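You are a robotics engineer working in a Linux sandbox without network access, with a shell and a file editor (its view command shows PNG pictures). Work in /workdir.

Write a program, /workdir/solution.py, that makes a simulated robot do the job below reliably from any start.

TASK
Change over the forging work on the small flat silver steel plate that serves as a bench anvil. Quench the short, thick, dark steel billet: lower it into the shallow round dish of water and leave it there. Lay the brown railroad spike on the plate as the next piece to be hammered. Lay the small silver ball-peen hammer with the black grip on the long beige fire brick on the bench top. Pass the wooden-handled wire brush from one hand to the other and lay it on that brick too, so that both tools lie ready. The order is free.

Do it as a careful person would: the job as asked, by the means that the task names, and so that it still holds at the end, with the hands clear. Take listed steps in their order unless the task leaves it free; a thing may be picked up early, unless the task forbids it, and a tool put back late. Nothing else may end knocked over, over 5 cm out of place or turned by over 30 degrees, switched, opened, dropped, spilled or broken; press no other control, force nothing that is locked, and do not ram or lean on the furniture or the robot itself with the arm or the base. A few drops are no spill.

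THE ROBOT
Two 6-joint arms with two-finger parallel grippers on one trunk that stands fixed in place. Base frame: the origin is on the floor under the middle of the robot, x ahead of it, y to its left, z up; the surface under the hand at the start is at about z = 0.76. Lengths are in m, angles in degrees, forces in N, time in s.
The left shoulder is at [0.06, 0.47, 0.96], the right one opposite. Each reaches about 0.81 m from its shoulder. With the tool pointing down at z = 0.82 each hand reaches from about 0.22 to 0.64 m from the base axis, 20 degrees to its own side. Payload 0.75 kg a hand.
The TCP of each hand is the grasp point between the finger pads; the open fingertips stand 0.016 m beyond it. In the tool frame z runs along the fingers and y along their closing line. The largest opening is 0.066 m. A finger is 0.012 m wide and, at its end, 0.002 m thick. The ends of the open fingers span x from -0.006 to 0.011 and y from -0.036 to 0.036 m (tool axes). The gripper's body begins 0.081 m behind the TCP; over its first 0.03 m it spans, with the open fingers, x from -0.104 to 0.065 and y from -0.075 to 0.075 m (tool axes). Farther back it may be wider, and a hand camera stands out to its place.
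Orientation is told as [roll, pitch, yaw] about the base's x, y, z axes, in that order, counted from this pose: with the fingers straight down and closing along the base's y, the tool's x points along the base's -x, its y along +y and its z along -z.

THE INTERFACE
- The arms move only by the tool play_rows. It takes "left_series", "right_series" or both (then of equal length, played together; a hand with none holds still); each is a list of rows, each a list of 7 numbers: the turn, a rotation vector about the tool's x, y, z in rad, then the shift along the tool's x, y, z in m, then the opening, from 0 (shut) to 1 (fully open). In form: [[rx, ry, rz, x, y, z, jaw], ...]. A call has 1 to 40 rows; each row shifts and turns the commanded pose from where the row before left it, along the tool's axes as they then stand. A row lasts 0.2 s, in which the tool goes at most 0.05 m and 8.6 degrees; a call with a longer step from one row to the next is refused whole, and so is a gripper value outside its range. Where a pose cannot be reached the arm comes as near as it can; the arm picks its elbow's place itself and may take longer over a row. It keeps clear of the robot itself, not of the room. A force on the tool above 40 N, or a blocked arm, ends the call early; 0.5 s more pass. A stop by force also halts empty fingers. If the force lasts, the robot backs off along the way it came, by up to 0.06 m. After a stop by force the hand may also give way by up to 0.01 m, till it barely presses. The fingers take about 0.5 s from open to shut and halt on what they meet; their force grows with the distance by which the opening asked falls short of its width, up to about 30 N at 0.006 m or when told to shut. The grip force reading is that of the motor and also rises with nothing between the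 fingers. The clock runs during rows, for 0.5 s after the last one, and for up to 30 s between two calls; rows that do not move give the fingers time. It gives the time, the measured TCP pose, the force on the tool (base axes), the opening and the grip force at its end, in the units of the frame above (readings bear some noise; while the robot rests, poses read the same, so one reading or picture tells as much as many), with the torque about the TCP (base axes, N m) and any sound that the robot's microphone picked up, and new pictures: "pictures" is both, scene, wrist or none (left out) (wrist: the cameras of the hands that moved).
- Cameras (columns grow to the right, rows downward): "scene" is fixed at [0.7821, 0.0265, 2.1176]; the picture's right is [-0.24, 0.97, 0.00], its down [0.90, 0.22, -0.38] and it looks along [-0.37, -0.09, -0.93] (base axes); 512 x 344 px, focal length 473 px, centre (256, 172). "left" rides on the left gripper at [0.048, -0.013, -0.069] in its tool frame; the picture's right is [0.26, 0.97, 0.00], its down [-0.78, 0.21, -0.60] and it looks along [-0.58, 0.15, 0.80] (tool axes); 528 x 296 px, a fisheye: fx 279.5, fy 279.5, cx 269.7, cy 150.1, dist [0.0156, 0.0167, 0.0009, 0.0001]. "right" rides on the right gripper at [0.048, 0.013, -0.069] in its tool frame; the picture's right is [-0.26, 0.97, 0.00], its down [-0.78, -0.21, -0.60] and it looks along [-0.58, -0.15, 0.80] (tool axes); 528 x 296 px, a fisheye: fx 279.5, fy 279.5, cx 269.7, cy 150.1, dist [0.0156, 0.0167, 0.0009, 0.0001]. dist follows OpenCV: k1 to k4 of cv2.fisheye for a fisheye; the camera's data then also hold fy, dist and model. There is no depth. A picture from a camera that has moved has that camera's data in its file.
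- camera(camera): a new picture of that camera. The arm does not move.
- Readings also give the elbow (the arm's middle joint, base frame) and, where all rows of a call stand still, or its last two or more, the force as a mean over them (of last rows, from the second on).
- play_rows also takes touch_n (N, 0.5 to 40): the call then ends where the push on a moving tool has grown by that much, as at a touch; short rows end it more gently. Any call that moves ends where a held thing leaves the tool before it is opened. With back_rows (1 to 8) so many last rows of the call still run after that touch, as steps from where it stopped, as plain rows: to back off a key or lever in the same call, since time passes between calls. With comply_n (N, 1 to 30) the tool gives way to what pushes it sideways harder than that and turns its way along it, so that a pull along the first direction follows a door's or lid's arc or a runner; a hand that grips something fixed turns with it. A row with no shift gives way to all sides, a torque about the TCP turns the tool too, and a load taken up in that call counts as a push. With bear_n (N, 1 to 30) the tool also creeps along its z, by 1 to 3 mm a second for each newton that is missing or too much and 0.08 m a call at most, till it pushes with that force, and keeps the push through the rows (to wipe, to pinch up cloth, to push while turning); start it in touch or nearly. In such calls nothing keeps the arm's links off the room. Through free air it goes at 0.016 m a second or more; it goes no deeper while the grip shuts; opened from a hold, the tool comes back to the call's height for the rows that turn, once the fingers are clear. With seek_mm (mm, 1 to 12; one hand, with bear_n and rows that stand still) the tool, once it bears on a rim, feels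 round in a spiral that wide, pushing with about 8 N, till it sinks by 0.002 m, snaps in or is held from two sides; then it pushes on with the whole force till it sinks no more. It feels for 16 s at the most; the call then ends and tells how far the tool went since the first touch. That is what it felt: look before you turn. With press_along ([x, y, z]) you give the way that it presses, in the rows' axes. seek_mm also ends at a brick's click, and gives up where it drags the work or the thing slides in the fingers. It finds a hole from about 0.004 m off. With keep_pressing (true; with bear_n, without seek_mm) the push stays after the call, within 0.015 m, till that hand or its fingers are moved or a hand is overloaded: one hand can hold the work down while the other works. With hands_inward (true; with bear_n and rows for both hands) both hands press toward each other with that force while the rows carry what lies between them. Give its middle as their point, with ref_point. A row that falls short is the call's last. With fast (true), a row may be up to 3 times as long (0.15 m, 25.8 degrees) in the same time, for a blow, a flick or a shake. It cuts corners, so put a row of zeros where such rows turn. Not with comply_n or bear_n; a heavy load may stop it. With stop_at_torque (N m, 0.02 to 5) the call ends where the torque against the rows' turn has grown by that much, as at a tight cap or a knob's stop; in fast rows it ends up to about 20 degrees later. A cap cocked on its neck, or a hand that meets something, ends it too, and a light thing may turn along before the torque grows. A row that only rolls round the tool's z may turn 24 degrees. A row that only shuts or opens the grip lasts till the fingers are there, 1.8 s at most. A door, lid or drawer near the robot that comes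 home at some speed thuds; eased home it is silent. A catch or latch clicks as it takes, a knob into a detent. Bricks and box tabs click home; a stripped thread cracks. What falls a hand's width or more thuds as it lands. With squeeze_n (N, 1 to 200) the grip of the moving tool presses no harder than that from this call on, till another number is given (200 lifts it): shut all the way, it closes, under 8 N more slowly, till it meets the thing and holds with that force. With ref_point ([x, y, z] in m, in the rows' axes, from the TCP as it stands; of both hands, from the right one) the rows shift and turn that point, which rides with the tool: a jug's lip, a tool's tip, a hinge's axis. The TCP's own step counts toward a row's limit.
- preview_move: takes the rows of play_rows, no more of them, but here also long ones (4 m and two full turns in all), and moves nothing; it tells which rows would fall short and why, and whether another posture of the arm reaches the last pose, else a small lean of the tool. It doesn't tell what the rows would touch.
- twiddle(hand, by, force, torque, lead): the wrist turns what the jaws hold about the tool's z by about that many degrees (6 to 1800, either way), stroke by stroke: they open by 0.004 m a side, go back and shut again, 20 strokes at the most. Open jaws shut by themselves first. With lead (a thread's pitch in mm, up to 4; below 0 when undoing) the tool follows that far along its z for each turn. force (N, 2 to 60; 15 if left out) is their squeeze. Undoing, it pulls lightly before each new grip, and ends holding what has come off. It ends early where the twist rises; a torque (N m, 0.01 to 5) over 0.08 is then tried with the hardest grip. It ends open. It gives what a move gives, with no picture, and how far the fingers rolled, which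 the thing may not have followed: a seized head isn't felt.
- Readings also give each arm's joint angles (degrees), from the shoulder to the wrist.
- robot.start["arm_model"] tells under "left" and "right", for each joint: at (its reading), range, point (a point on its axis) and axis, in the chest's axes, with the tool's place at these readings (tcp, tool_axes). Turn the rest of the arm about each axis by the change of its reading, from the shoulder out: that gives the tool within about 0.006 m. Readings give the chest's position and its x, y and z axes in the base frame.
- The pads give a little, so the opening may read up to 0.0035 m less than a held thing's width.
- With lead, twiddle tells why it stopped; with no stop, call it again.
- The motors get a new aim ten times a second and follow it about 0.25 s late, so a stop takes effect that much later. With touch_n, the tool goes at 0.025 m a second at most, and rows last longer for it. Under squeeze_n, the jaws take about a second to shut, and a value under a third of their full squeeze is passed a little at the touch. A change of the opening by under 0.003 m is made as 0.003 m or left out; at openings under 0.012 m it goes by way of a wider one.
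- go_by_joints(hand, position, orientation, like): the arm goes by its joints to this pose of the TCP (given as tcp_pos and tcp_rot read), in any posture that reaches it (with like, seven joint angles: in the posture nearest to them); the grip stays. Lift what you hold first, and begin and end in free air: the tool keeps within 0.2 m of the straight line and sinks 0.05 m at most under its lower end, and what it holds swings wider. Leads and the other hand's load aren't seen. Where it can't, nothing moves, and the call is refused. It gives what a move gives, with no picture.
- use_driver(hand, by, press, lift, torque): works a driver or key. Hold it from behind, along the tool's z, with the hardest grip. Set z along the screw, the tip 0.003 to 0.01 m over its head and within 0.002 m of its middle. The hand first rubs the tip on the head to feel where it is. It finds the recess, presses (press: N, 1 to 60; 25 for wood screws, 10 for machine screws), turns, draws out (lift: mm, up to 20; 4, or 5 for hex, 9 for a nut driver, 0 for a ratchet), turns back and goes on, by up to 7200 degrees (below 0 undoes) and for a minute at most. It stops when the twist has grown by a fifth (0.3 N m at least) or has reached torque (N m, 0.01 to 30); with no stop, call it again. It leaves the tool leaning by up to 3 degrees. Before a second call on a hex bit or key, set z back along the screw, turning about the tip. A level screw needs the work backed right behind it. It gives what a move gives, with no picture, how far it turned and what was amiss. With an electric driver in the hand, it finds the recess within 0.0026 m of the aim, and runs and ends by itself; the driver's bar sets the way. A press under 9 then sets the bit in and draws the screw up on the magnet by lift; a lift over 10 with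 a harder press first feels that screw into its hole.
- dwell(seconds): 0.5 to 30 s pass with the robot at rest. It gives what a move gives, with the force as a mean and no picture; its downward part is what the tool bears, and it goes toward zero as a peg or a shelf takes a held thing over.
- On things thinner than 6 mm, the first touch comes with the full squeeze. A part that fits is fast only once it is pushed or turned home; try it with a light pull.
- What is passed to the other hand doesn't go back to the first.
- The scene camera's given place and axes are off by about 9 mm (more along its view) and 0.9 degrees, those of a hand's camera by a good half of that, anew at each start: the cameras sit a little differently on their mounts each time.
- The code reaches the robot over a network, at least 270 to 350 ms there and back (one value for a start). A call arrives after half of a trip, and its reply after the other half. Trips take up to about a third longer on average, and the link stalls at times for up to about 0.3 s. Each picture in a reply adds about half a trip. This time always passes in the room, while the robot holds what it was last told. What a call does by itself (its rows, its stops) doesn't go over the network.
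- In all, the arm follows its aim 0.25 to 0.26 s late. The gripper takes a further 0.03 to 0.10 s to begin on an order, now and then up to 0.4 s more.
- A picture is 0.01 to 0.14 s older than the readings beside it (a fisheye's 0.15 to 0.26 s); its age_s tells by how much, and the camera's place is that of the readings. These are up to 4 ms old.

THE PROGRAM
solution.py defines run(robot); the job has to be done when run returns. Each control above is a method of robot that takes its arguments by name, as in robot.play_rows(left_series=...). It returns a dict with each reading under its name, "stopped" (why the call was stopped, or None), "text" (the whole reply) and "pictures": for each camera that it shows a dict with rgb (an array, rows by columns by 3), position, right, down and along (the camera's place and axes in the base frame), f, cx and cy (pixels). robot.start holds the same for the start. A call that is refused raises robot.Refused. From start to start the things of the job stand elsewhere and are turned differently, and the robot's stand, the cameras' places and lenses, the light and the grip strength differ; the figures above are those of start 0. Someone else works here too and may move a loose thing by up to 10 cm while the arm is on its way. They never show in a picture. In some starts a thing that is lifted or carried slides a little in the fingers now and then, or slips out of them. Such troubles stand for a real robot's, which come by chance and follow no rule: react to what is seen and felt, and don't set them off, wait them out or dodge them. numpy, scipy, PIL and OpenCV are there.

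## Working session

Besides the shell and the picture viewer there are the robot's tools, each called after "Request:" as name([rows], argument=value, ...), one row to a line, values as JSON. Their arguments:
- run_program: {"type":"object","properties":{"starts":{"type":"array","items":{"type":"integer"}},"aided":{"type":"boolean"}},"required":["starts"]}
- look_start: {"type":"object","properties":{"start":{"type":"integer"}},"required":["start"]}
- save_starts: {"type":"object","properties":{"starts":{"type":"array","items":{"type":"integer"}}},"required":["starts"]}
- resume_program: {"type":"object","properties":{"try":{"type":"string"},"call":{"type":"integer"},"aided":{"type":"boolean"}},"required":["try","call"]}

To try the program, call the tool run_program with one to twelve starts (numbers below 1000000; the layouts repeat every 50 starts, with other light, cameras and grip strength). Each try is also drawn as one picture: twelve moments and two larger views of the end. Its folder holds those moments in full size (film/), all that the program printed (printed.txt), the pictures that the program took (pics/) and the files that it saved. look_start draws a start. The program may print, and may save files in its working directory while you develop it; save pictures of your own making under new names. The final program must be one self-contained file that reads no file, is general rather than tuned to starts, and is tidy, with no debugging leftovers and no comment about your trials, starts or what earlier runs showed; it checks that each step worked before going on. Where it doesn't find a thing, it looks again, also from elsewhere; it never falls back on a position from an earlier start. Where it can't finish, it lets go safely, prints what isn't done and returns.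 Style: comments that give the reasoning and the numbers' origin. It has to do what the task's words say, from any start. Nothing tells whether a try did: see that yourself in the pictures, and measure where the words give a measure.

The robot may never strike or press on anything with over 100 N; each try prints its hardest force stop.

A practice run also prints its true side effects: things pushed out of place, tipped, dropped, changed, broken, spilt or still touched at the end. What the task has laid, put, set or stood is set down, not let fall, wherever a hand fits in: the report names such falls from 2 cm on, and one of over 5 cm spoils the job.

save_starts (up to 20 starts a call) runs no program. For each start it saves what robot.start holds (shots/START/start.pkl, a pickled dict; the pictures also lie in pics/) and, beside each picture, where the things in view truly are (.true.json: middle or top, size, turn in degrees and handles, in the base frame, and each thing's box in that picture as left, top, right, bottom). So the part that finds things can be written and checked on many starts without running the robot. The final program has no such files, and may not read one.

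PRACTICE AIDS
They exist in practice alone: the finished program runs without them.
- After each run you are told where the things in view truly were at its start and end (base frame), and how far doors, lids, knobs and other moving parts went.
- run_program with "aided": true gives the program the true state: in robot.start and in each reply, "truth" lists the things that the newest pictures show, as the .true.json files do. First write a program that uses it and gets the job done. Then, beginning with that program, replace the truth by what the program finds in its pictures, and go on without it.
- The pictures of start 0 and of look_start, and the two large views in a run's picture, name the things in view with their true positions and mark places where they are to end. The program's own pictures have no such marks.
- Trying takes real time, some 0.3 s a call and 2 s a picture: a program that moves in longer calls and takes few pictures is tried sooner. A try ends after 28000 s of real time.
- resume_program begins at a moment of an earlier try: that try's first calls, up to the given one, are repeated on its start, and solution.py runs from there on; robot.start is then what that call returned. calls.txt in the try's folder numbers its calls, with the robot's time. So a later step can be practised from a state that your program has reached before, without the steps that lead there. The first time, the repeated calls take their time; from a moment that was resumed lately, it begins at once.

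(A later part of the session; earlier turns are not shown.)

```bash
cd /workdir/dev; wc -l parts/*.py; cat parts/p1_geometry.py parts/p2_shapes.py
```

```text
  167 parts/p1_geometry.py
  111 parts/p2_shapes.py
  129 parts/p3_view.py
  252 parts/p4_align.py
  111 parts/p5_arm.py
  107 parts/p6_cell.py
  194 parts/p7_plan.py
  244 parts/p8_job.py
 1315 total
from collections import namedtuple
from itertools import product

import cv2
import numpy as np
from scipy.spatial.transform import Rotation

HANDS = ("left", "right")
BENCH_Z = 0.76      # bench top, from the robot's description
FULL_OPEN = 0.066   # largest opening of the jaws
MM, DEG = 1e-3, np.pi / 180
UP = np.array([0.0, 0.0, 1.0])


class Trouble(Exception):
    """A step didn't work; the job looks at the bench again and goes on from what it finds."""


# ------------------------------------------------------------------ geometry
#
# A pose is (x, y, z, yaw, pitch, roll) in m and rad. A thing's x axis runs from its tail to its
# head, and its origin lies on whatever it rests on. A hand's origin is its TCP, its z axis runs up
# the fingers and its x axis is the way its camera faces; pitch swings the fingers that way.

TOOL = np.array([-1, 1, -1])  # the robot's tool axes are a hand's axes with these signs


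def turn(rotvec):
    return Rotation.from_rotvec(rotvec).as_matrix()


def turn_between(a, b):
    """Rotation vector, in base axes, that takes the axes a to the axes b."""
    return Rotation.from_matrix(b @ a.T).as_rotvec()


def wrap(angle, period=2 * np.pi):
    return (angle + period / 2) % period - period / 2


def axes_of(pose):
    return Rotation.from_euler("ZYX", pose[..., 3:] * [1, -1, 1]).as_matrix()


def pose_of(position, axes):
    return np.r_[position, Rotation.from_matrix(axes).as_euler("ZYX") * [1, -1, 1]]


def pose_at(x=0, y=0, z=0, yaw=0, pitch=0, roll=0):
    return np.array([x, y, z, yaw, pitch, roll], float)


def to_base(pose, points):
    return points @ axes_of(pose).T + pose[:3]


def to_local(pose, points):
    return (points - pose[:3]) @ axes_of(pose)


def compose(pose, local):
    """The pose that is `local` as seen from `pose`."""
    return pose_of(to_base(pose, local[:3]), axes_of(pose) @ axes_of(local))


def relative(pose, other):
    """The pose `other` as seen from `pose`."""
    return pose_of(to_local(pose, other[:3]), axes_of(pose).T @ axes_of(other))


def read_pose(reply, hand):
    """TCP and tool axes as the robot reads them."""
    axes = Rotation.from_euler("xyz", reply[hand + "_tcp_rot"], degrees=True).as_matrix()
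    return np.array(reply[hand + "_tcp_pos"]), axes * TOOL


class Chain:
    """Kinematics of one arm, from the model that the robot gives of itself."""

    def __init__(self, start, hand):
        model = start["arm_model"][hand]
        origin = np.array(start["chest position"])
        self.hand = hand
        self.joints = [i for i, (low, high) in enumerate(model["range"]) if high > low]
        self.home = np.radians(model["at"])[self.joints]
        self.low, self.high = np.radians(model["range"])[self.joints].T
        self.points = np.array(model["point"])[self.joints] + origin
        self.axes = np.array(model["axis"])[self.joints]
        self.axes /= np.linalg.norm(self.axes, axis=1, keepdims=True)
        self.tcp = np.array(model["tcp"]) + origin
        self.tool = Rotation.from_matrix(np.array(model["tool_axes"]).T).as_matrix()
        self.shoulder, elbow, wrist = self.points[[1, 2, 4]]
        self.reach = np.linalg.norm(elbow - self.shoulder) + np.linalg.norm(wrist - elbow)
        self.hand_length = np.linalg.norm(self.tcp - wrist)

    def read(self, reply):
        return np.radians(reply[self.hand + "_joint angles"])[self.joints]

    def forward(self, q):
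        """TCP, tool axes, and a point on and the direction of each joint's axis."""
        rot, shift, points, axes = np.eye(3), np.zeros(3), [], []
        for step, point, axis in zip(turn(self.axes * (q - self.home)[:, None]), self.points, self.axes):
            points.append(rot @ point + shift)
            axes.append(rot @ axis)
            shift = shift + rot @ (point - step @ point)
            rot = rot @ step
        return rot @ self.tcp + shift, rot @ self.tool, np.array(points), np.array(axes)

    def bearing(self, point):
        """Direction of a point from the shoulder."""
        return np.arctan2(point[1] - self.shoulder[1], point[0] - self.shoulder[0])

    def inverse(self, tcp, tool):
        """Joint angles of the usual, elbow-up posture for a pose; None if there are none."""
        wrist = tcp - self.hand_length * tool[:, 2]
        if np.linalg.norm(wrist - self.shoulder) > self.reach:
            return None
        # Waist and wrist roll are turned to about the right place, Newton's method does the rest.
        q = self.home.copy()
        swing = wrap(self.bearing(wrist) - self.bearing(self.points[4]))
        q[0] += swing * np.sign(self.axes[0, 2])
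        q[5] += turn_between(turn(UP * swing) @ self.tool, tool)[2] * np.sign(self.axes[5, 2])
        for _ in range(20):
            at, axes, points, directions = self.forward(q)
            miss = np.r_[tcp - at, turn_between(axes, tool)]
            if np.linalg.norm(miss) < 1e-4:
                return wrap(q)
            slope = np.c_[np.cross(directions, at - points), directions].T
            step = np.linalg.lstsq(slope, miss, rcond=1e-3)[0]
            q = q + step * min(1, 0.5 / np.abs(step).max())
        return None

    def path(self, start, end, step):
        """Hand poses from start to end, about `step` apart.

        The wrist swings round the shoulder, so all of the way is within reach if both ends are,
        and the hand turns the way round that keeps its roll joint off the stops.
        """
        def polar(pose):
            wrist = to_base(pose, UP * self.hand_length)
            bearing = self.bearing(wrist)
            radius = np.linalg.norm((wrist - self.shoulder)[:2])
            return np.array([bearing, radius, wrist[2], wrap(pose[3] - bearing), *pose[4:]])

        a, b = polar(start), polar(end)
        # A turn of 1 rad moves the far parts of the hand and its load by about 0.25 m.
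        length = np.linalg.norm((b - a) * [max(a[1], b[1]), 1, 1, 0.25, 0.25, 0.25])
        poses = np.linspace(a, b, int(length / step) + 2)[1:]
        bearing, radius = poses[:, :2].T.copy()
        poses[:, :2] = self.shoulder[:2] + radius[:, None] * np.c_[np.cos(bearing), np.sin(bearing)]
        poses[:, 3] += bearing
        poses[:, :3] -= self.hand_length * axes_of(poses)[:, :, 2]
        return poses


# The hand as balls (x, y, z, radius in mm; one side, the other is its mirror image). A finger's y
# counts from its pad. The body: hand camera, finger rail, the block opposite the camera, wrist.
FINGER_BALLS = np.array([(-8, 1, -13, 2), (2, 1, -13, 2), (-8, 4, 0, 5), (3, 4, 0, 5), (-11, 9, 15, 7),
                         (8, 9, 15, 7), (-18, 14, 35, 10), (18, 14, 35, 10), (0, 12, 55, 20)]) * MM
BODY_BALLS = np.array([(-54, 13, 78, 13), (0, 15, 85, 33), (0, 50, 85, 33), (90, 5, 113, 33), (50, 0, 120, 20),
                       (0, 0, 140, 45), (0, 0, 190, 45)]) * MM


def hand_balls(pose, opening):
    half = np.vstack([FINGER_BALLS + [0, opening / 2, 0, 0], BODY_BALLS])
    balls = np.vstack([half, half * [1, -1, 1, 1]])
    return np.c_[to_base(pose, balls[:, :3]), balls[:, 3]]


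# -------------------------------------------------------------------- things
#
# The things are the same from start to start; their outlines (mm) and colours were measured in
# close-ups. Colours are (lightness, red - blue, green - grey) in log units, relative to the bench.

LIGHT, WARM = 0, 1
WOOD, RUST, CLAY = (0.1, 0.23, 0.02), (-0.07, 0.26, -0.035), (0.27, 0.16, 0.03)
STEEL, DARK_STEEL, RUBBER = (0.1, -0.04, 0.01), (-0.14, -0.09, -0.02), (-0.33, 0, 0)
BRIGHT, ENAMEL = (0.28, -0.03, 0), (-0.22, -0.04, 0)

# An outline runs counter-clockwise round a level face. It is looked for in the picture's
# `channel`; `sign` is 1 where the face stands out from its surroundings in that channel, and 0
# where that depends on the background and on how the shadows fall.
Outline = namedtuple("Outline", "points normals colour channel sign")


def outline(corners, z, colour, channel, sign, closed=True):
    """Points every 4 mm along a polygon at the height z, with their outward normals."""
    corners = np.array([(*corner, z) for corner in corners], float)
    points, normals = [], []
    for a, b in zip(corners, np.roll(corners, -1, axis=0) if closed else corners[1:]):
        length = np.linalg.norm(b - a)
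        count = max(1, round(length / (4 if length > 40 else 2.5)))  # short edges fix the ends: more weight
        points += [a + (b - a) * (i + 0.5) / count for i in range(count)]
        normals += [np.cross(b - a, UP) / length] * count
    return Outline(np.array(points) * MM, np.array(normals), np.array(colour, np.float32), channel, sign)


def box(length, width):
    return [(-length / 2, -width / 2), (length / 2, -width / 2), (length / 2, width / 2), (-length / 2, width / 2)]


def circle(radius):
    return [(radius * np.cos(a), radius * np.sin(a)) for a in np.arange(72) * 5 * DEG]


def mirrored(corners):
    return [(x, -y) for x, y in corners[::-1]]


def both_sides(half):
    """A polygon that is symmetric about its long axis, from its left half listed head to tail."""
    return mirrored(half) + half


SPIKE = [(-80, 0), (-56, -8), (68.5, -8), (68.5, -11.5), (80.5, -9.5), (79.5, 24.5), (68.5, 25.5), (68.5, 8), (-56, 8)]
BRUSH = both_sides([(133, 4), (128, 12), (119, 15.5), (10, 15.5), (-17, 10.5), (-121, 12.5), (-131, 10.5), (-136, 4)])
HAMMER_STEEL = [(-5, -7.5), (105, -8), (106, -16), (109, -20), (107, -27), (115, -33), (123, -27), (120, -19),
                (125, -11), (125, 10), (120, 27), (123, 32), (123, 59), (106, 59), (106, 32), (109, 27), (105, 10),
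                (-5, 8.5)]
HAMMER_GRIP = [(-5, 13.5), (-120, 15.5), (-126, 11), (-126, -9), (-120, -13.5), (-5, -11.5)]


class Shape:
    """One way a thing can lie; lengths are given in mm.

    period: the turn after which it looks the same; top: its height; balance: x of its centre of
    mass; width: across where it is gripped; tips: how high above its foot the fingertips belong.
    """

    def __init__(self, outlines, period, top, balance=0, width=0, tips=0):
        self.outlines, self.period = outlines, period * DEG
        self.top, self.balance, self.width, self.tips = np.array([top, balance, width, tips]) * MM
        self.points = np.vstack([o.points for o in outlines])
        self.normals = np.vstack([o.normals for o in outlines])
        self.radius = np.linalg.norm(self.points[:, :2], axis=1).max()

    def outside(self, pose, points):
        """How far points are, seen from above, outside the thing at a pose; negative inside."""
        local = to_local(pose, points)[:, :2]
        if not self.period:
            return np.linalg.norm(local, axis=1) - self.radius
        offsets = local[:, None] - self.points[:, :2]
        distances = np.linalg.norm(offsets, axis=-1)
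        nearest, each = distances.argmin(1), np.arange(len(points))
        return distances[each, nearest] * np.sign((offsets[each, nearest] * self.normals[nearest, :2]).sum(1))

    def centre(self, pose):
        """The point under the centre of mass."""
        return to_base(pose, np.array([self.balance, 0, 0]))

    def footprint(self, pose):
        """Points (as balls of no size) round the thing's underside."""
        points = to_base(pose, self.points[::3] * [1, 1, 0])
        return np.c_[points, np.zeros(len(points))]


def spike(corners):
    return Shape([outline(corners, 15, RUST, WARM, 1)], 360, 16, balance=10, width=16, tips=1.5)


def hammer(steel, grip):
    outlines = [outline(steel, 14.5, STEEL, LIGHT, 0), outline(grip, 14, RUBBER, LIGHT, 0, closed=False)]
    return Shape(outlines, 360, 24, balance=54, width=21, tips=1.5)


# For each thing its usual way of lying, then those in which it may land after a slip.
SHAPES = {
    "brick": [Shape([outline(box(228.5, 115), 63, CLAY, WARM, 1)], 180, 64)],
    "dish": [Shape([outline(circle(47.6), 11.5, BRIGHT, LIGHT, 1), outline(circle(67.7), 39, ENAMEL, LIGHT, 0)], 0, 41)],
    "plate": [Shape([outline(box(110, 70), 8, BRIGHT, LIGHT, 1)], 180, 8)],
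    "billet": [Shape([outline(box(90, 28), 22, DARK_STEEL, LIGHT, 0)], 180, 22, width=28, tips=3)],
    "spike": [spike(SPIKE), spike(mirrored(SPIKE))],
    "hammer": [hammer(HAMMER_STEEL, HAMMER_GRIP), hammer(mirrored(HAMMER_STEEL), mirrored(HAMMER_GRIP))],
    # The pads hold the brush best with their very ends on its wooden back, 26 to 40 mm up.
    "brush": [Shape([outline(BRUSH, 33, WOOD, WARM, 1)], 360, 40, balance=37, width=30, tips=18)],
}
GOALS = {"billet": "dish", "spike": "plate", "hammer": "brick", "brush": "brick"}
FLOORS = {"bench": 0, "dish": 4 * MM, "plate": 8 * MM, "brick": 64 * MM}  # where a load comes to lie
```

```bash
cd /workdir/dev; cat parts/p3_view.py parts/p4_align.py
```

```text
# ------------------------------------------------------------------ pictures

def sample(image, pixels):
    """Bilinear values of an image at an array of pixel positions; 0 outside it."""
    flat = pixels.reshape(-1, 2).astype(np.float32)
    padded = np.vstack([flat, np.zeros((-len(flat) % 512, 2), np.float32)]).reshape(-1, 512, 2)
    values = cv2.remap(image, padded, None, cv2.INTER_LINEAR)
    return values.reshape(-1, *image.shape[2:])[:len(flat)].reshape(*pixels.shape[:-1], *image.shape[2:])


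def slopes(image, blur):
    """Gradient (d/dcolumn, d/drow), scaled so that a sharp step of height h reads about h."""
    smooth = cv2.GaussianBlur(image, (0, 0), blur)
    scale = 2.5 * np.hypot(blur, 0.8) / 8
    return np.dstack([cv2.Sobel(smooth, -1, 1, 0, scale=scale), cv2.Sobel(smooth, -1, 0, 1, scale=scale)])


def edge_votes(slope, normals, sign):
    """From -1 to 1: how well the gradients agree with an edge that has these outward normals.

    Steps well over 0.12 (12 % in brightness) all count alike, so that a hard shadow edge
    doesn't outweigh the fainter true edge beside it, while stains count for little.
    """
    across = slope[..., 0] * normals[..., 0] + slope[..., 1] * normals[..., 1]
    along = slope[..., 0] * normals[..., 1] - slope[..., 1] * normals[..., 0]
    power = across ** 2 + along ** 2 + 0.12 ** 2
    return np.where(sign, -across * np.abs(across), across ** 2 - along ** 2) / power


class View:
    """One picture, its lens, and which of its pixels show the bench rather than the robot."""

    def __init__(self, picture):
        self.picture = picture
        self.position = np.array(picture["position"], float)
        self.axes = Rotation.from_matrix(np.array([picture[k] for k in ("right", "down", "along")]).T).as_matrix()
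        # Logarithms make the steps at edges independent of exposure and colour cast.
        red, green, blue = np.moveaxis(np.log(picture["rgb"].astype(np.float32) + 12), -1, 0)
        light = (red + green + blue) / 3
        self.channels = {LIGHT: light, WARM: red - blue + 0.3 * light}
        self.colours = np.dstack([light, red - blue, green - (red + blue) / 2])
        self.clear = np.zeros(light.shape, np.float32)
        self.clear[3:-3, 3:-3] = 1

    def project(self, points, position, axes):
        """Pixels of base-frame points; position and axes may be stacks of camera poses."""
        lens = self.picture
        x, y, z = np.moveaxis((points - position[..., None, :]) @ axes, -1, 0)
        if "dist" in lens:
            radius = np.hypot(x, y) + 1e-9
            angle = np.arctan2(radius, z)
            scale = angle * np.polyval([*lens["dist"][::-1], 1], angle ** 2) / radius
        else:
            scale = 1 / np.maximum(z, 1e-3)
        return np.stack([lens["cx"] + lens["f"] * x * scale, lens["cy"] + lens.get("fy", lens["f"]) * y * scale], -1)

    def project_edges(self, points, tangents, position, axes):
        """Pixels of edge points, and the unit normals there (outward, for faces seen from above)."""
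        pixels = self.project(points, position, axes)
        ahead = self.project(points + tangents * MM, position, axes) - pixels
        ahead /= np.linalg.norm(ahead, axis=-1, keepdims=True) + 1e-9
        return pixels, np.stack([-ahead[..., 1], ahead[..., 0]], -1)

    def hide_polygon(self, pixels):
        polygon = [np.clip(pixels, -4000, 4000).astype(np.int32)]
        cv2.fillPoly(self.clear, polygon, 0)
        cv2.polylines(self.clear, polygon, True, 0, 8)

    def hide_balls(self, balls):
        centres = self.project(balls[:, :3], self.position, self.axes)
        sines = np.minimum(balls[:, 3] / np.linalg.norm(balls[:, :3] - self.position, axis=1), 1)
        for (column, row), radius in zip(centres, self.picture["f"] * np.arcsin(sines)):
            cv2.circle(self.clear, (int(column), int(row)), int(radius) + 2, 0, -1)

    def shows(self, points):
        return sample(self.clear, self.project(points, self.position, self.axes)) > 0.99

    def balance_colours(self):
        """Count colours from that of the bench, which fills most of the working area."""
        grid = np.stack(np.meshgrid(np.arange(0.25, 0.66, 0.01), np.arange(-0.45, 0.45, 0.01), BENCH_Z), -1)
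        grid = grid.reshape(-1, 3)
        pixels = self.project(grid[self.shows(grid)], self.position, self.axes)
        self.colours -= np.median(sample(self.colours, pixels) if len(pixels) > 50 else self.colours[::9, 9], axis=0)

    def likeness(self, pixels, colour):
        """From 0 to 1: how much pixels look like a colour. Lightness counts little, for the shadows."""
        misfit = (((sample(self.colours, pixels) - colour) / np.float32([0.4, 0.12, 0.06])) ** 2).sum(-1)
        return 1 / (1 + misfit ** 2)


def sweep(views, shape, base, low, high):
    """The best place of a shape, lying level at the height `base`, between the corners low and high.

    The pictures are redrawn as a map of the plane of each outline, where the outline has its true
    size wherever it lies; all places and turns are then tried. An edge counts as far as the colour
    4 mm inside it is right. Gives the share of the outline that was found, and the pose.
    """
    cell, bins = 2 * MM, 32
    pad = int(shape.radius / cell) + 2
    rows, cols = (int((b - a) / cell) + 1 for a, b in zip(low, high))
    x, y = np.meshgrid(*(a + cell * np.arange(-pad, n + pad) for a, n in zip(low, (rows, cols))), indexing="ij")
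    directions = np.arange(bins) * 2 * np.pi / bins
    normals = np.stack([np.cos(directions), np.sin(directions)], -1).astype(np.float32)
    maps = []
    for o in shape.outlines:
        total, seen_by = 0, 0
        for view in views:
            pixels = view.project(np.dstack([x, y, np.full_like(x, base + o.points[0, 2])]), view.position, view.axes)
            plan = sample(cv2.GaussianBlur(view.channels[o.channel], (0, 0), 0.6), pixels)
            votes = edge_votes(slopes(plan, 0.8), normals[:, None, None, ::-1], o.sign).astype(np.float32)
            like = cv2.blur(view.likeness(pixels, o.colour), (2, 2))
            inside = np.array([np.roll(like, np.round(2 * normal).astype(int), (0, 1)) for normal in normals])
            clear = cv2.erode(sample(view.clear, pixels), np.ones((3, 3)))
            total, seen_by = total + np.minimum(votes, votes * inside) * clear, seen_by + clear
        maps.append(total / np.maximum(seen_by, 1))
    best, pose = -np.inf, None
    for yaw in np.arange(0, shape.period + 1e-6, 2.5 * DEG):
        total, rot = np.zeros((rows, cols), np.float32), turn(UP * yaw)[:2]
        for o, votes in zip(shape.outlines, maps):
            cells = np.round(o.points @ rot.T / cell).astype(int) + pad
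            facing = np.round((np.arctan2(o.normals[:, 1], o.normals[:, 0]) + yaw) * bins / 2 / np.pi)
            for (i, j), k in zip(cells, facing.astype(int) % bins):
                total += votes[k, i:i + rows, j:j + cols]
        i, j = np.unravel_index(total.argmax(), total.shape)
        if total[i, j] > best:
            best, pose = total[i, j], pose_at(low[0] + i * cell, low[1] + j * cell, base, yaw)
    return best / len(shape.points), pose


class EdgeFit:
    """Fits a model's edges to a picture.

    `edges(ys)` gives the pixels and outward normals of the model's edge points for a stack of
    parameter vectors; the parameters have mean 0 and the covariance `prior` before the fit.
    """

    def __init__(self, view, edges, channel, sign, prior):
        self.view, self.edges, self.channel, self.sign, self.prior = view, edges, channel, sign, prior
        self.y = np.zeros(len(prior))
        self.information = np.zeros_like(prior)

    def slopes(self, blur):
        return {channel: slopes(image, blur) for channel, image in self.view.channels.items()}

    def read(self, fields, pixels):
        return np.where((self.channel == LIGHT)[:, None], sample(fields[LIGHT], pixels), sample(fields[WARM], pixels))

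    def search(self):
        """Random search over the prior, from a blurred picture to a sharp one."""
        random = np.random.default_rng(0)
        root = np.linalg.cholesky(self.prior)

        def draw(count):
            return random.normal(size=(count, len(root))) @ root.T

        reach = np.median(np.linalg.norm(self.edges(draw(40))[0] - self.edges(self.y[None])[0], axis=-1))
        ys = draw(int(np.clip(100 * reach, 300, 3000))) * 1.2
        for blur in (4, 3, 2.2, 1.6, 1.2, 1):
            if blur > max(reach / 2, 1.2):
                continue
            fields, score = self.slopes(blur), []
            for part in np.array_split(ys, len(ys) // 300 + 1):
                pixels, normals = self.edges(part)
                votes = edge_votes(self.read(fields, pixels), normals, self.sign)
                score.append(((votes - 0.1) * sample(self.view.clear, pixels)).sum(1))
            # Among equally good fits the one nearer the prior's middle wins.
            score = np.concatenate(score) - 0.3 * (np.linalg.solve(root, ys.T) ** 2).sum(0)
            best = ys[np.argsort(-score)[:20]]
            ys = np.vstack([best, np.repeat(best, 20, axis=0) + draw(400) * min(0.5, 1.3 * blur / reach)])
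        self.y = best[0]

    def refine(self, use=True):
        """Gauss-Newton on the distances to the nearest edges; notes which points found one."""
        fields, steps = self.slopes(0.8), np.sqrt(np.diag(self.prior)) * 0.01
        prior_information = np.linalg.inv(self.prior)
        for window in (3.5, 3, 2.5, 2, 2):
            pixels, normals = self.edges(np.vstack([self.y, self.y + np.diag(steps)]))
            jacobian = ((pixels[1:] - pixels[0]) * normals[0]).sum(-1).T / steps
            offsets = np.arange(-window, window + 0.1, 0.25)
            line = pixels[0] + offsets[:, None, None] * normals[0]
            slope = self.read(fields, line)
            rise = -(slope * normals[0]).sum(-1)
            strength = np.where(self.sign, rise, np.abs(rise))
            peak = np.zeros(strength.shape, bool)
            peak[1:-1] = (strength[1:-1] > strength[:-2]) & (strength[1:-1] >= strength[2:])
            votes = np.maximum(edge_votes(slope, normals[0], self.sign), 0) * peak
            nearest = (votes / (1 + (offsets[:, None] / window) ** 2)).argmax(0)
            miss = offsets[nearest]
            self.visible = sample(self.view.clear, line).min(0) > 0.99
            self.votes = votes[nearest, np.arange(len(miss))] * self.visible / (1 + (miss / 1.5) ** 4)
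            # Neighbouring points err alike, so each counts as if it were good to 1.2 px only.
            weight = self.votes * use / 1.2 ** 2
            self.information = jacobian.T @ (jacobian * weight[:, None])
            self.y = self.y + np.linalg.solve(self.information + prior_information,
                                              jacobian.T @ (weight * miss) - prior_information @ self.y)


# Corners of the open finger on the tool's +y side as the hand camera sees it (tool axes, mm):
# far end of the outer edge, the two corners of the tip, far end of the inner edge.
FINGER = np.array([(18.3, 54.5, -30), (8.8, 34.5, 16), (-1, 33, 16), (-18.4, 38, -30)]) * MM
MOUNT_SPREAD = np.array([0.4 * DEG] * 3 + [4 * MM, 4 * MM, 5 * MM])  # "a good half" of 9 mm and 0.9 degrees


def finger_edges():
    shares = (np.linspace(0.15, 0.97, 24), np.linspace(0.2, 0.8, 8), np.linspace(0.03, 1.2, 24))
    points = np.vstack([a + np.outer(t, b - a) for a, b, t in zip(FINGER, FINGER[1:], shares)])
    tangents = np.vstack([[(b - a) / np.linalg.norm(b - a)] * len(t) for a, b, t in zip(FINGER, FINGER[1:], shares)])
    return np.vstack([points, points * [1, -1, 1]]), np.vstack([tangents, tangents * [-1, 1, -1]])


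class Map:
    """Where the things are, and how far the arms and cameras are from what they report.

    The arms' readings are off by several degrees, which offsets at the six joints explain well.
    One Kalman filter holds those offsets, the cameras' mounts and the things' poses,
    so every picture of known things also sharpens the hand-eye calibration.
    """

    def __init__(self, start):
        self.chains = {hand: Chain(start, hand) for hand in HANDS}
        self.slots, spreads = {}, []
        blocks = {"scene": [0.8 * DEG] * 3 + [10 * MM, 10 * MM, 16 * MM]}
        for hand in HANDS:
            blocks[hand, "joints"] = np.array([1.5, 1.2, 1.2, 3, 3, 3.5]) * DEG
            blocks[hand, "shift"] = [8 * MM] * 3
            blocks[hand, "mount"] = MOUNT_SPREAD
        blocks.update({name: [1.0] * 6 for name in SHAPES})
        for key, spread in blocks.items():
            self.slots[key] = slice(len(spreads), len(spreads) + len(spread))
            spreads += list(spread)
        self.x, self.cov = np.zeros(len(spreads)), np.diag(np.square(spreads))
        self.shapes = {}   # how each thing lies, for those whose place is known
        self.mounts = {}   # nominal pose of each hand camera in its tool frame
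        for hand in HANDS:
            view, (tcp, tool) = View(start["pictures"][hand]), read_pose(start, hand)
            self.mounts[hand] = (view.position - tcp) @ tool, tool.T @ view.axes
            # The joint offsets turn the tool by degrees but move its TCP by millimetres only.
            q = self.chains[hand].read(start)
            slope = self.jacobian(lambda x: self.tool_pose(hand, q, x)[0])
            self.absorb(slope, np.eye(3) * (3 * MM) ** 2, np.zeros(3), np.zeros((3, 3)))

    def __getitem__(self, key):
        return self.x[self.slots[key]].copy()

    def jacobian(self, function):
        middle = function(self.x)
        return np.array([(function(self.x + step) - middle) / 1e-5 for step in np.eye(len(self.x)) * 1e-5]).T

    def absorb(self, slope, noise, y, after):
        """Take in that y = slope (x - self.x) + noise came out as y, with the covariance `after`."""
        before = slope @ self.cov @ slope.T + noise
        gain = np.linalg.solve(before, slope @ self.cov).T
        self.x = self.x + gain @ y
        self.cov = self.cov - gain @ (before - after) @ gain.T
        self.cov = (self.cov + self.cov.T) / 2

    def tool_pose(self, hand, q, x=None):
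        """True TCP and tool axes at the joint readings q."""
        x = self.x if x is None else x
        tcp, tool, _, _ = self.chains[hand].forward(q + x[self.slots[hand, "joints"]])
        return tcp + x[self.slots[hand, "shift"]], tool

    def mount(self, hand, error):
        position, axes = self.mounts[hand]
        return position + error[..., 3:], turn(error[..., :3]) @ axes

    def camera_pose(self, view, x):
        if view.name == "scene":
            error = x[self.slots["scene"]]
            return view.told[0] + error[3:], turn(error[:3]) @ view.told[1]
        tcp, tool = self.tool_pose(view.name, self.chains[view.name].read(view.reply), x)
        position, axes = self.mount(view.name, x[self.slots[view.name, "mount"]])
        return tcp + tool @ position, tool @ axes

    def fit_mount(self, reply, hand):
        """Find the camera's place on its hand from the dark, fully open fingers in its picture."""
        view, (points, tangents) = View(reply["pictures"][hand]), finger_edges()
        view.channels[LIGHT] *= -1
        slot = self.slots[hand, "mount"]
        fit = EdgeFit(view, lambda ys: view.project_edges(points, tangents, *self.mount(hand, self.x[slot] + ys)),
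                      np.full(len(points), LIGHT), np.ones(len(points)), self.cov[slot, slot].copy())
        fit.search()
        fit.refine()
        support = fit.votes.sum() / max(fit.visible.sum(), 1)
        if support > 0.5:
            after = np.linalg.inv(fit.information / 2 + np.linalg.inv(fit.prior))
            self.absorb(np.eye(len(self.x))[slot], 0, fit.y, after)
        return support

    def hand_pose(self, reply, hand):
        tcp, tool = self.tool_pose(hand, self.chains[hand].read(reply))
        return pose_of(tcp, tool * TOOL)

    def arm_balls(self, reply, hand):
        joints = self.chains[hand].forward(self.chains[hand].read(reply))[2]
        links = np.vstack([np.linspace(joints[1], joints[2], 10), np.linspace(joints[2], joints[4], 10)])
        return np.vstack([hand_balls(self.hand_pose(reply, hand), reply[hand + "_grip_width"]),
                          np.c_[links, np.full(len(links), 0.05)]])

    def view(self, reply, name):
        """A picture of a reply, with its camera's calibrated pose and the robot masked out."""
        view = View(reply["pictures"][name])
        view.name, view.reply, view.told = name, reply, (view.position, view.axes)
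        view.position, view.axes = self.camera_pose(view, self.x)
        for hand in HANDS:
            if hand == name:
                self.hide_fingers(view, reply[hand + "_grip_width"])
            else:
                view.hide_balls(self.arm_balls(reply, hand))
        return view

    def hide_fingers(self, view, width):
        outer, tip, heel, inner = FINGER - [0, (FULL_OPEN - width) / 2, 0]
        # Once the jaws leave their stop, the fingers' bosses rise over the outer edge, up to the tips' level.
        outer = tip + 1.5 * (outer - tip) if width > 0.06 else tip + [0, 0.3, 0]
        corners = np.array([outer, tip, heel, heel + 1.8 * (inner - heel), (-0.03, 0.2, -0.09), (0.03, 0.2, -0.06)])
        rim = np.vstack([np.linspace(a, b, 12) for a, b in zip(corners, np.roll(corners, -1, axis=0))])
        for side in (1, -1):
            view.hide_polygon(view.project(rim * [1, side, 1], *self.mount(view.name, self[view.name, "mount"])))

    def put(self, name, shape, pose, spread, view=None):
        """Start a thing's estimate afresh; found in `view`, it shares that camera's error."""
        slot = self.slots[name]
        self.x[slot], self.shapes[name] = pose, shape
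        link = np.eye(len(self.x))
        link[slot] = 0
        if view is not None:
            middle = to_base(pose, UP * shape.top)
            ray = (middle - view.position) @ view.axes

            def foot(x):
                position, axes = self.camera_pose(view, x)
                down = axes @ ray
                hit = position + down * (middle[2] - position[2]) / down[2]
                return pose_at(*hit[:2], yaw=turn_between(view.axes, axes)[2])

            link[slot] = self.jacobian(foot)
        self.cov = link @ self.cov @ link.T
        self.loosen(name, spread)

    def loosen(self, name, spread):
        self.cov[self.slots[name], self.slots[name]] += np.diag(np.square(spread))

    def fit(self, view, names):
        """Fit the named things and the camera to a picture together; nothing is kept yet."""
        shapes, poses = [self.shapes[name] for name in names], np.array([self[name] for name in names])
        owner, channel, sign, *colour = np.vstack([[(i, o.channel, o.sign, *o.colour)] * len(o.points)
                                                   for i, shape in enumerate(shapes) for o in shape.outlines]).T

        def edges(ys, inset=0):
            points, tangents = [], []
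            for shape, pose in zip(shapes, np.swapaxes(poses + ys[:, 6:].reshape(len(ys), -1, 6), 0, 1)):
                axes = np.swapaxes(axes_of(pose), 1, 2)
                points.append((shape.points - inset * shape.normals) @ axes + pose[:, None, :3])
                tangents.append(np.cross(UP, shape.normals) @ axes)
            return view.project_edges(np.hstack(points), np.hstack(tangents),
                                      view.position + ys[:, 3:6], turn(ys[:, :3]) @ view.axes)

        def seen(x):
            position, axes = self.camera_pose(view, x)
            return np.concatenate([turn_between(view.axes, axes), position, *(x[self.slots[n]] for n in names)])

        # What the filter's model leaves out: sag and play in the arm, and the outlines' own errors.
        slack = [0.01 * DEG] * 3 + [0.1 * MM] * 3 if view.name == "scene" else [0.25 * DEG] * 3 + [1.2 * MM] * 3
        noise = np.diag(np.square(slack + [0.8 * MM, 0.8 * MM, 0.5 * MM, 0.4 * DEG, 0.2 * DEG, 0.2 * DEG] * len(names)))
        slope = self.jacobian(seen)
        fit = EdgeFit(view, edges, channel, sign, slope @ self.cov @ slope.T + noise)
        fit.search()
        fit.refine()
        votes = fit.votes * view.likeness(edges(fit.y[None], 4 * MM)[0][0], np.transpose(colour))
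        fit.slope, fit.noise, fit.owner = slope, noise, np.array(names)[owner.astype(int)]
        fit.support = {n: votes[fit.owner == n].sum() / max(fit.visible[fit.owner == n].sum(), 10) for n in names}
        return fit

    def keep(self, fit, names):
        """Update the filter from a fit, with the edges of the named things only."""
        fit.refine(np.isin(fit.owner, names))
        self.absorb(fit.slope, fit.noise, fit.y, np.linalg.inv(fit.information + np.linalg.inv(fit.prior)))
        fit.view.position, fit.view.axes = self.camera_pose(fit.view, self.x)
```

```bash
cd /workdir/dev; cat parts/p5_arm.py parts/p6_cell.py
```

```text
# ---------------------------------------------------------------------- arms

# Step lengths per row of 0.2 s: an empty hand, a loaded one, and close to things.
BRISK, STEADY, GENTLE = 0.035, 0.022, 0.012


class Arm:
    """One arm, told where to go in true poses.

    The soft joints come to rest up to 10 mm short, and 25 mm more under the billet. So the command
    is kept ahead of the wanted reading by a `lead`, which `settle` learns from what is missing.
    """

    def __init__(self, cell, hand):
        self.cell, self.hand, self.chain = cell, hand, cell.map.chains[hand]
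        self.command, self.lead = read_pose(cell.reply, hand), np.zeros(6)
        self.goal, self.opening = self.pose(), FULL_OPEN
        self.load = None
        # Behind the bench and turned inward, the hand leaves the scene camera a clear view.
        side = np.sign(self.chain.shoulder[1])
        self.rest_pose = pose_at(0.09, 0.22 * side, 1.02, -80 * DEG * side)

    def pose(self):
        return self.cell.map.hand_pose(self.cell.reply, self.hand)

    def width(self):
        return self.cell.reply[self.hand + "_grip_width"]

    def load_pose(self, pose=None):
        """Pose of the thing in the hand, with the hand where it is or at `pose`."""
        return compose(self.pose() if pose is None else pose, relative(self.load.grip, pose_at()))

    def solve(self, pose):
        return self.chain.inverse(pose[:3] - self.cell.map[self.hand, "shift"], axes_of(pose) * TOOL)

    def rows_along(self, poses):
        """Rows through the poses, within the limits of 0.05 m and 8.6 degrees, and the last command."""
        rows, (tcp, tool) = [], self.command
        for pose in poses:
            q = self.solve(pose)
            if q is None:
                raise Trouble(f"the {self.hand} hand's way is out of reach")
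            aim, axes = self.chain.forward(q - self.cell.map[self.hand, "joints"])[:2]
            shift = aim + self.lead[:3] - tcp
            spin = tool.T @ turn_between(tool, turn(self.lead[3:]) @ axes)
            count = int(max(np.linalg.norm(shift) / 0.049, np.linalg.norm(spin) / (8.5 * DEG))) + 1
            for _ in range(count):
                rows.append([*(spin / count).tolist(), *(shift @ tool / count).tolist(), self.opening / FULL_OPEN])
                tool = tool @ turn(spin / count)
            tcp = tcp + shift
        return rows, (tcp, tool)

    def play(self, rows, **options):
        """Play rows; gives why they were stopped, or None. Notices a load that has left the hand."""
        self.cell.reply = self.cell.robot.play_rows(**{self.hand + "_series": rows}, **options)
        stopped = self.cell.reply["stopped"]
        if stopped:
            tcp, tool = read_pose(self.cell.reply, self.hand)
            if "row's line" in stopped:  # a touch on the way down: the command stays on its line
                self.command = np.r_[self.command[0][:2], tcp[2]], self.command[1]
                self.lead[2] = 0
            else:
                self.command, self.lead = (tcp, tool), np.zeros(6)
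            self.goal = self.pose()
        if self.load and self.width() < 0.5 * self.load.shape.width:
            name, self.load = self.load.name, None
            raise Trouble(f"the {name} has slipped out of the {self.hand} hand")
        return stopped

    def wait_rows(self, count):
        return [[0.0] * 6 + [self.opening / FULL_OPEN]] * count

    def move(self, target, step=BRISK, wait=2):
        """Go to a pose. Joint friction can pass for a force, so one stop isn't yet an obstacle."""
        for _ in range(3):
            rows, self.command = self.rows_along(self.chain.path(self.goal, target, step))
            self.goal, rows = target.copy(), rows + self.wait_rows(wait)
            if not any(self.play(rows[i:i + 40]) for i in range(0, len(rows), 40)):
                return
            step = min(step, GENTLE)
        raise Trouble(f"the {self.hand} hand is held up")

    def settle(self, tolerance):
        """Correct the lead till the hand is within the tolerance of its goal; gives what is left."""
        for tries_left in (3, 2, 1, 0):
            pose = self.pose()
            miss = np.r_[(self.goal - pose)[:3], turn_between(axes_of(pose), axes_of(self.goal))]
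            distance = np.linalg.norm(miss * [1, 1, 1, 0.1, 0.1, 0.1])
            if distance < tolerance or not tries_left:
                return distance
            # The lead stays small enough that a hand which is blocked presses with 25 N at most.
            self.lead = np.clip(self.lead + miss, [-0.03, -0.03, -0.018, -0.1, -0.1, -0.1], [0.03, 0.03, 0.06, 0.1, 0.1, 0.1])
            self.move(self.goal, GENTLE)

    def feel_down(self, depth):
        """Lower the hand by up to `depth` till it meets something; tells whether it did."""
        target = self.goal - pose_at(z=depth)
        rows, self.command = self.rows_along(self.chain.path(self.goal, target, max(3 * MM, depth / 30)))
        self.goal = target
        # 6 N is above the changes in friction of an arm that is already on its way down.
        return bool(self.play(rows + self.wait_rows(2), touch_n=6))

    def set_jaws(self, opening):
        self.opening = float(min(opening, FULL_OPEN))
        self.play(self.wait_rows(3))


# What a hand holds; `grip` is the hand's pose as seen from the thing.
Load = namedtuple("Load", "name shape grip")


# ------------------------------------------------------------------- looking

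WORK_AREA = np.array([(0.2, -0.56), (0.74, 0.52)])  # the part of the bench that the arms reach
SHIFT = 0.12                                        # someone may move a thing by 0.1 m
LEVEL = np.array([3 * MM, 3 * MM, 0.3 * MM, 2 * DEG, 0.1 * DEG, 0.1 * DEG])  # doubt about a thing just found
# Share of the visible outline that has to be found. In clear view a thing gets 0.35 to 0.8, and the
# likeliest mistake under 0.25; the plain shapes of plate and billet have better doubles.
CONVINCING = {"brick": 0.28, "dish": 0.28, "plate": 0.42, "billet": 0.4, "spike": 0.25, "hammer": 0.28, "brush": 0.28}


class Cell:
    """The robot's latest reply, its arms, and what its cameras tell about the things."""

    def __init__(self, robot):
        self.robot, self.reply, self.map = robot, robot.start, Map(robot.start)
        self.arms = [Arm(self, hand) for hand in HANDS]
        self.last_seen = {}

    def other(self, arm):
        return self.arms[arm is self.arms[0]]

    def picture(self, camera):
        """A new picture, with the robot and what it holds masked out."""
        self.reply = {**self.reply, **self.robot.camera(camera=camera)}
        return self.map.view(self.reply, camera)

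    def views(self, *cameras, show_load=False):
        views = [self.picture(camera) for camera in cameras]
        for view, arm in product(views, self.arms):
            if arm.load and not show_load:
                points = to_base(arm.load_pose(), arm.load.shape.points - UP * 6 * MM)
                view.hide_balls(np.c_[points, np.full(len(points), 14 * MM)])
        for view in views:
            view.balance_colours()
        return views

    def forget(self, name):
        if self.map.shapes.pop(name, None):
            self.last_seen[name] = self.map[name]

    def depth_in(self, holder, points):
        """How far the outermost of the points is inside the holder's outline."""
        if holder not in self.map.shapes:
            return -np.inf
        return -self.map.shapes[holder].outside(self.map[holder], np.atleast_2d(points)).max()

    def beneath(self, shape, pose):
        """What a thing at this pose would be resting on."""
        return next((holder for holder in FLOORS if self.depth_in(holder, shape.centre(pose)) > 0), "bench")

    def share_shown(self, views, shape, pose):
        points = to_base(pose, shape.points)
        return np.any([view.shows(points) for view in views], axis=0).mean()

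    def convincing(self, name, views, found, shape, pose):
        return found > CONVINCING[name] * max(self.share_shown(views, shape, pose), 0.35)

    def search(self, name, views, area):
        """The best of all ways that a thing may lie in an area, on the bench or on another thing."""
        options = []
        for holder, shape in product(FLOORS if name in GOALS else ["bench"], SHAPES[name]):
            low, high = area
            if holder != "bench":
                if holder not in self.map.shapes:
                    continue
                reach = self.map.shapes[holder].radius + shape.balance
                low, high = np.maximum(low, self.map[holder][:2] - reach), np.minimum(high, self.map[holder][:2] + reach)
            if (high > low).all():
                found, pose = sweep(views, shape, BENCH_Z + FLOORS[holder], low, high)
                if self.convincing(name, views, found, shape, pose):
                    rests = name not in GOALS or self.beneath(shape, pose) == holder
                    options.append((found * (1 if rests else 0.7) * (1 if shape is SHAPES[name][0] else 0.95), shape, pose))
        return max(options, key=lambda option: option[0])[1:] if options else None

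    def still_there(self, name, views):
        """Whether the best match near a thing's known place is that place."""
        shape, known = self.map.shapes[name], self.map[name]
        found, pose = sweep(views, shape, known[2], known[:2] - SHIFT, known[:2] + SHIFT)
        shift = pose_at(*(pose - known)[:2], yaw=wrap(pose[3] - known[3], shape.period) if shape.period else 0)
        if np.linalg.norm(shift[:2]) > 12 * MM or abs(shift[3]) > 8 * DEG:
            return False
        self.map.loosen(name, 0.7 * shift)
        return self.convincing(name, views, found, shape, pose)

    def locate(self, name, views, anywhere=False):
        """Check a thing's place in pictures, or find its new one; tells whether that worked."""
        if name in self.map.shapes and self.still_there(name, views):
            return True
        self.forget(name)
        areas = [self.last_seen[name][:2] + [[-SHIFT], [SHIFT]]] if name in self.last_seen and not anywhere else [WORK_AREA]
        for area in areas:
            match = self.search(name, views, area)
            if match:
                self.map.put(name, *match, LEVEL, views[0])
                return True
        return False

    def refine(self, views):
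        """Sharpen the map and the calibration with all the known things that the pictures show."""
        for view in views:
            names = [name for name, shape in self.map.shapes.items()
                     if self.share_shown([view], shape, self.map[name]) > 0.2]
            if names:
                fit = self.map.fit(view, names)
                self.map.keep(fit, [name for name in names if fit.support[name] > 0.33])
```

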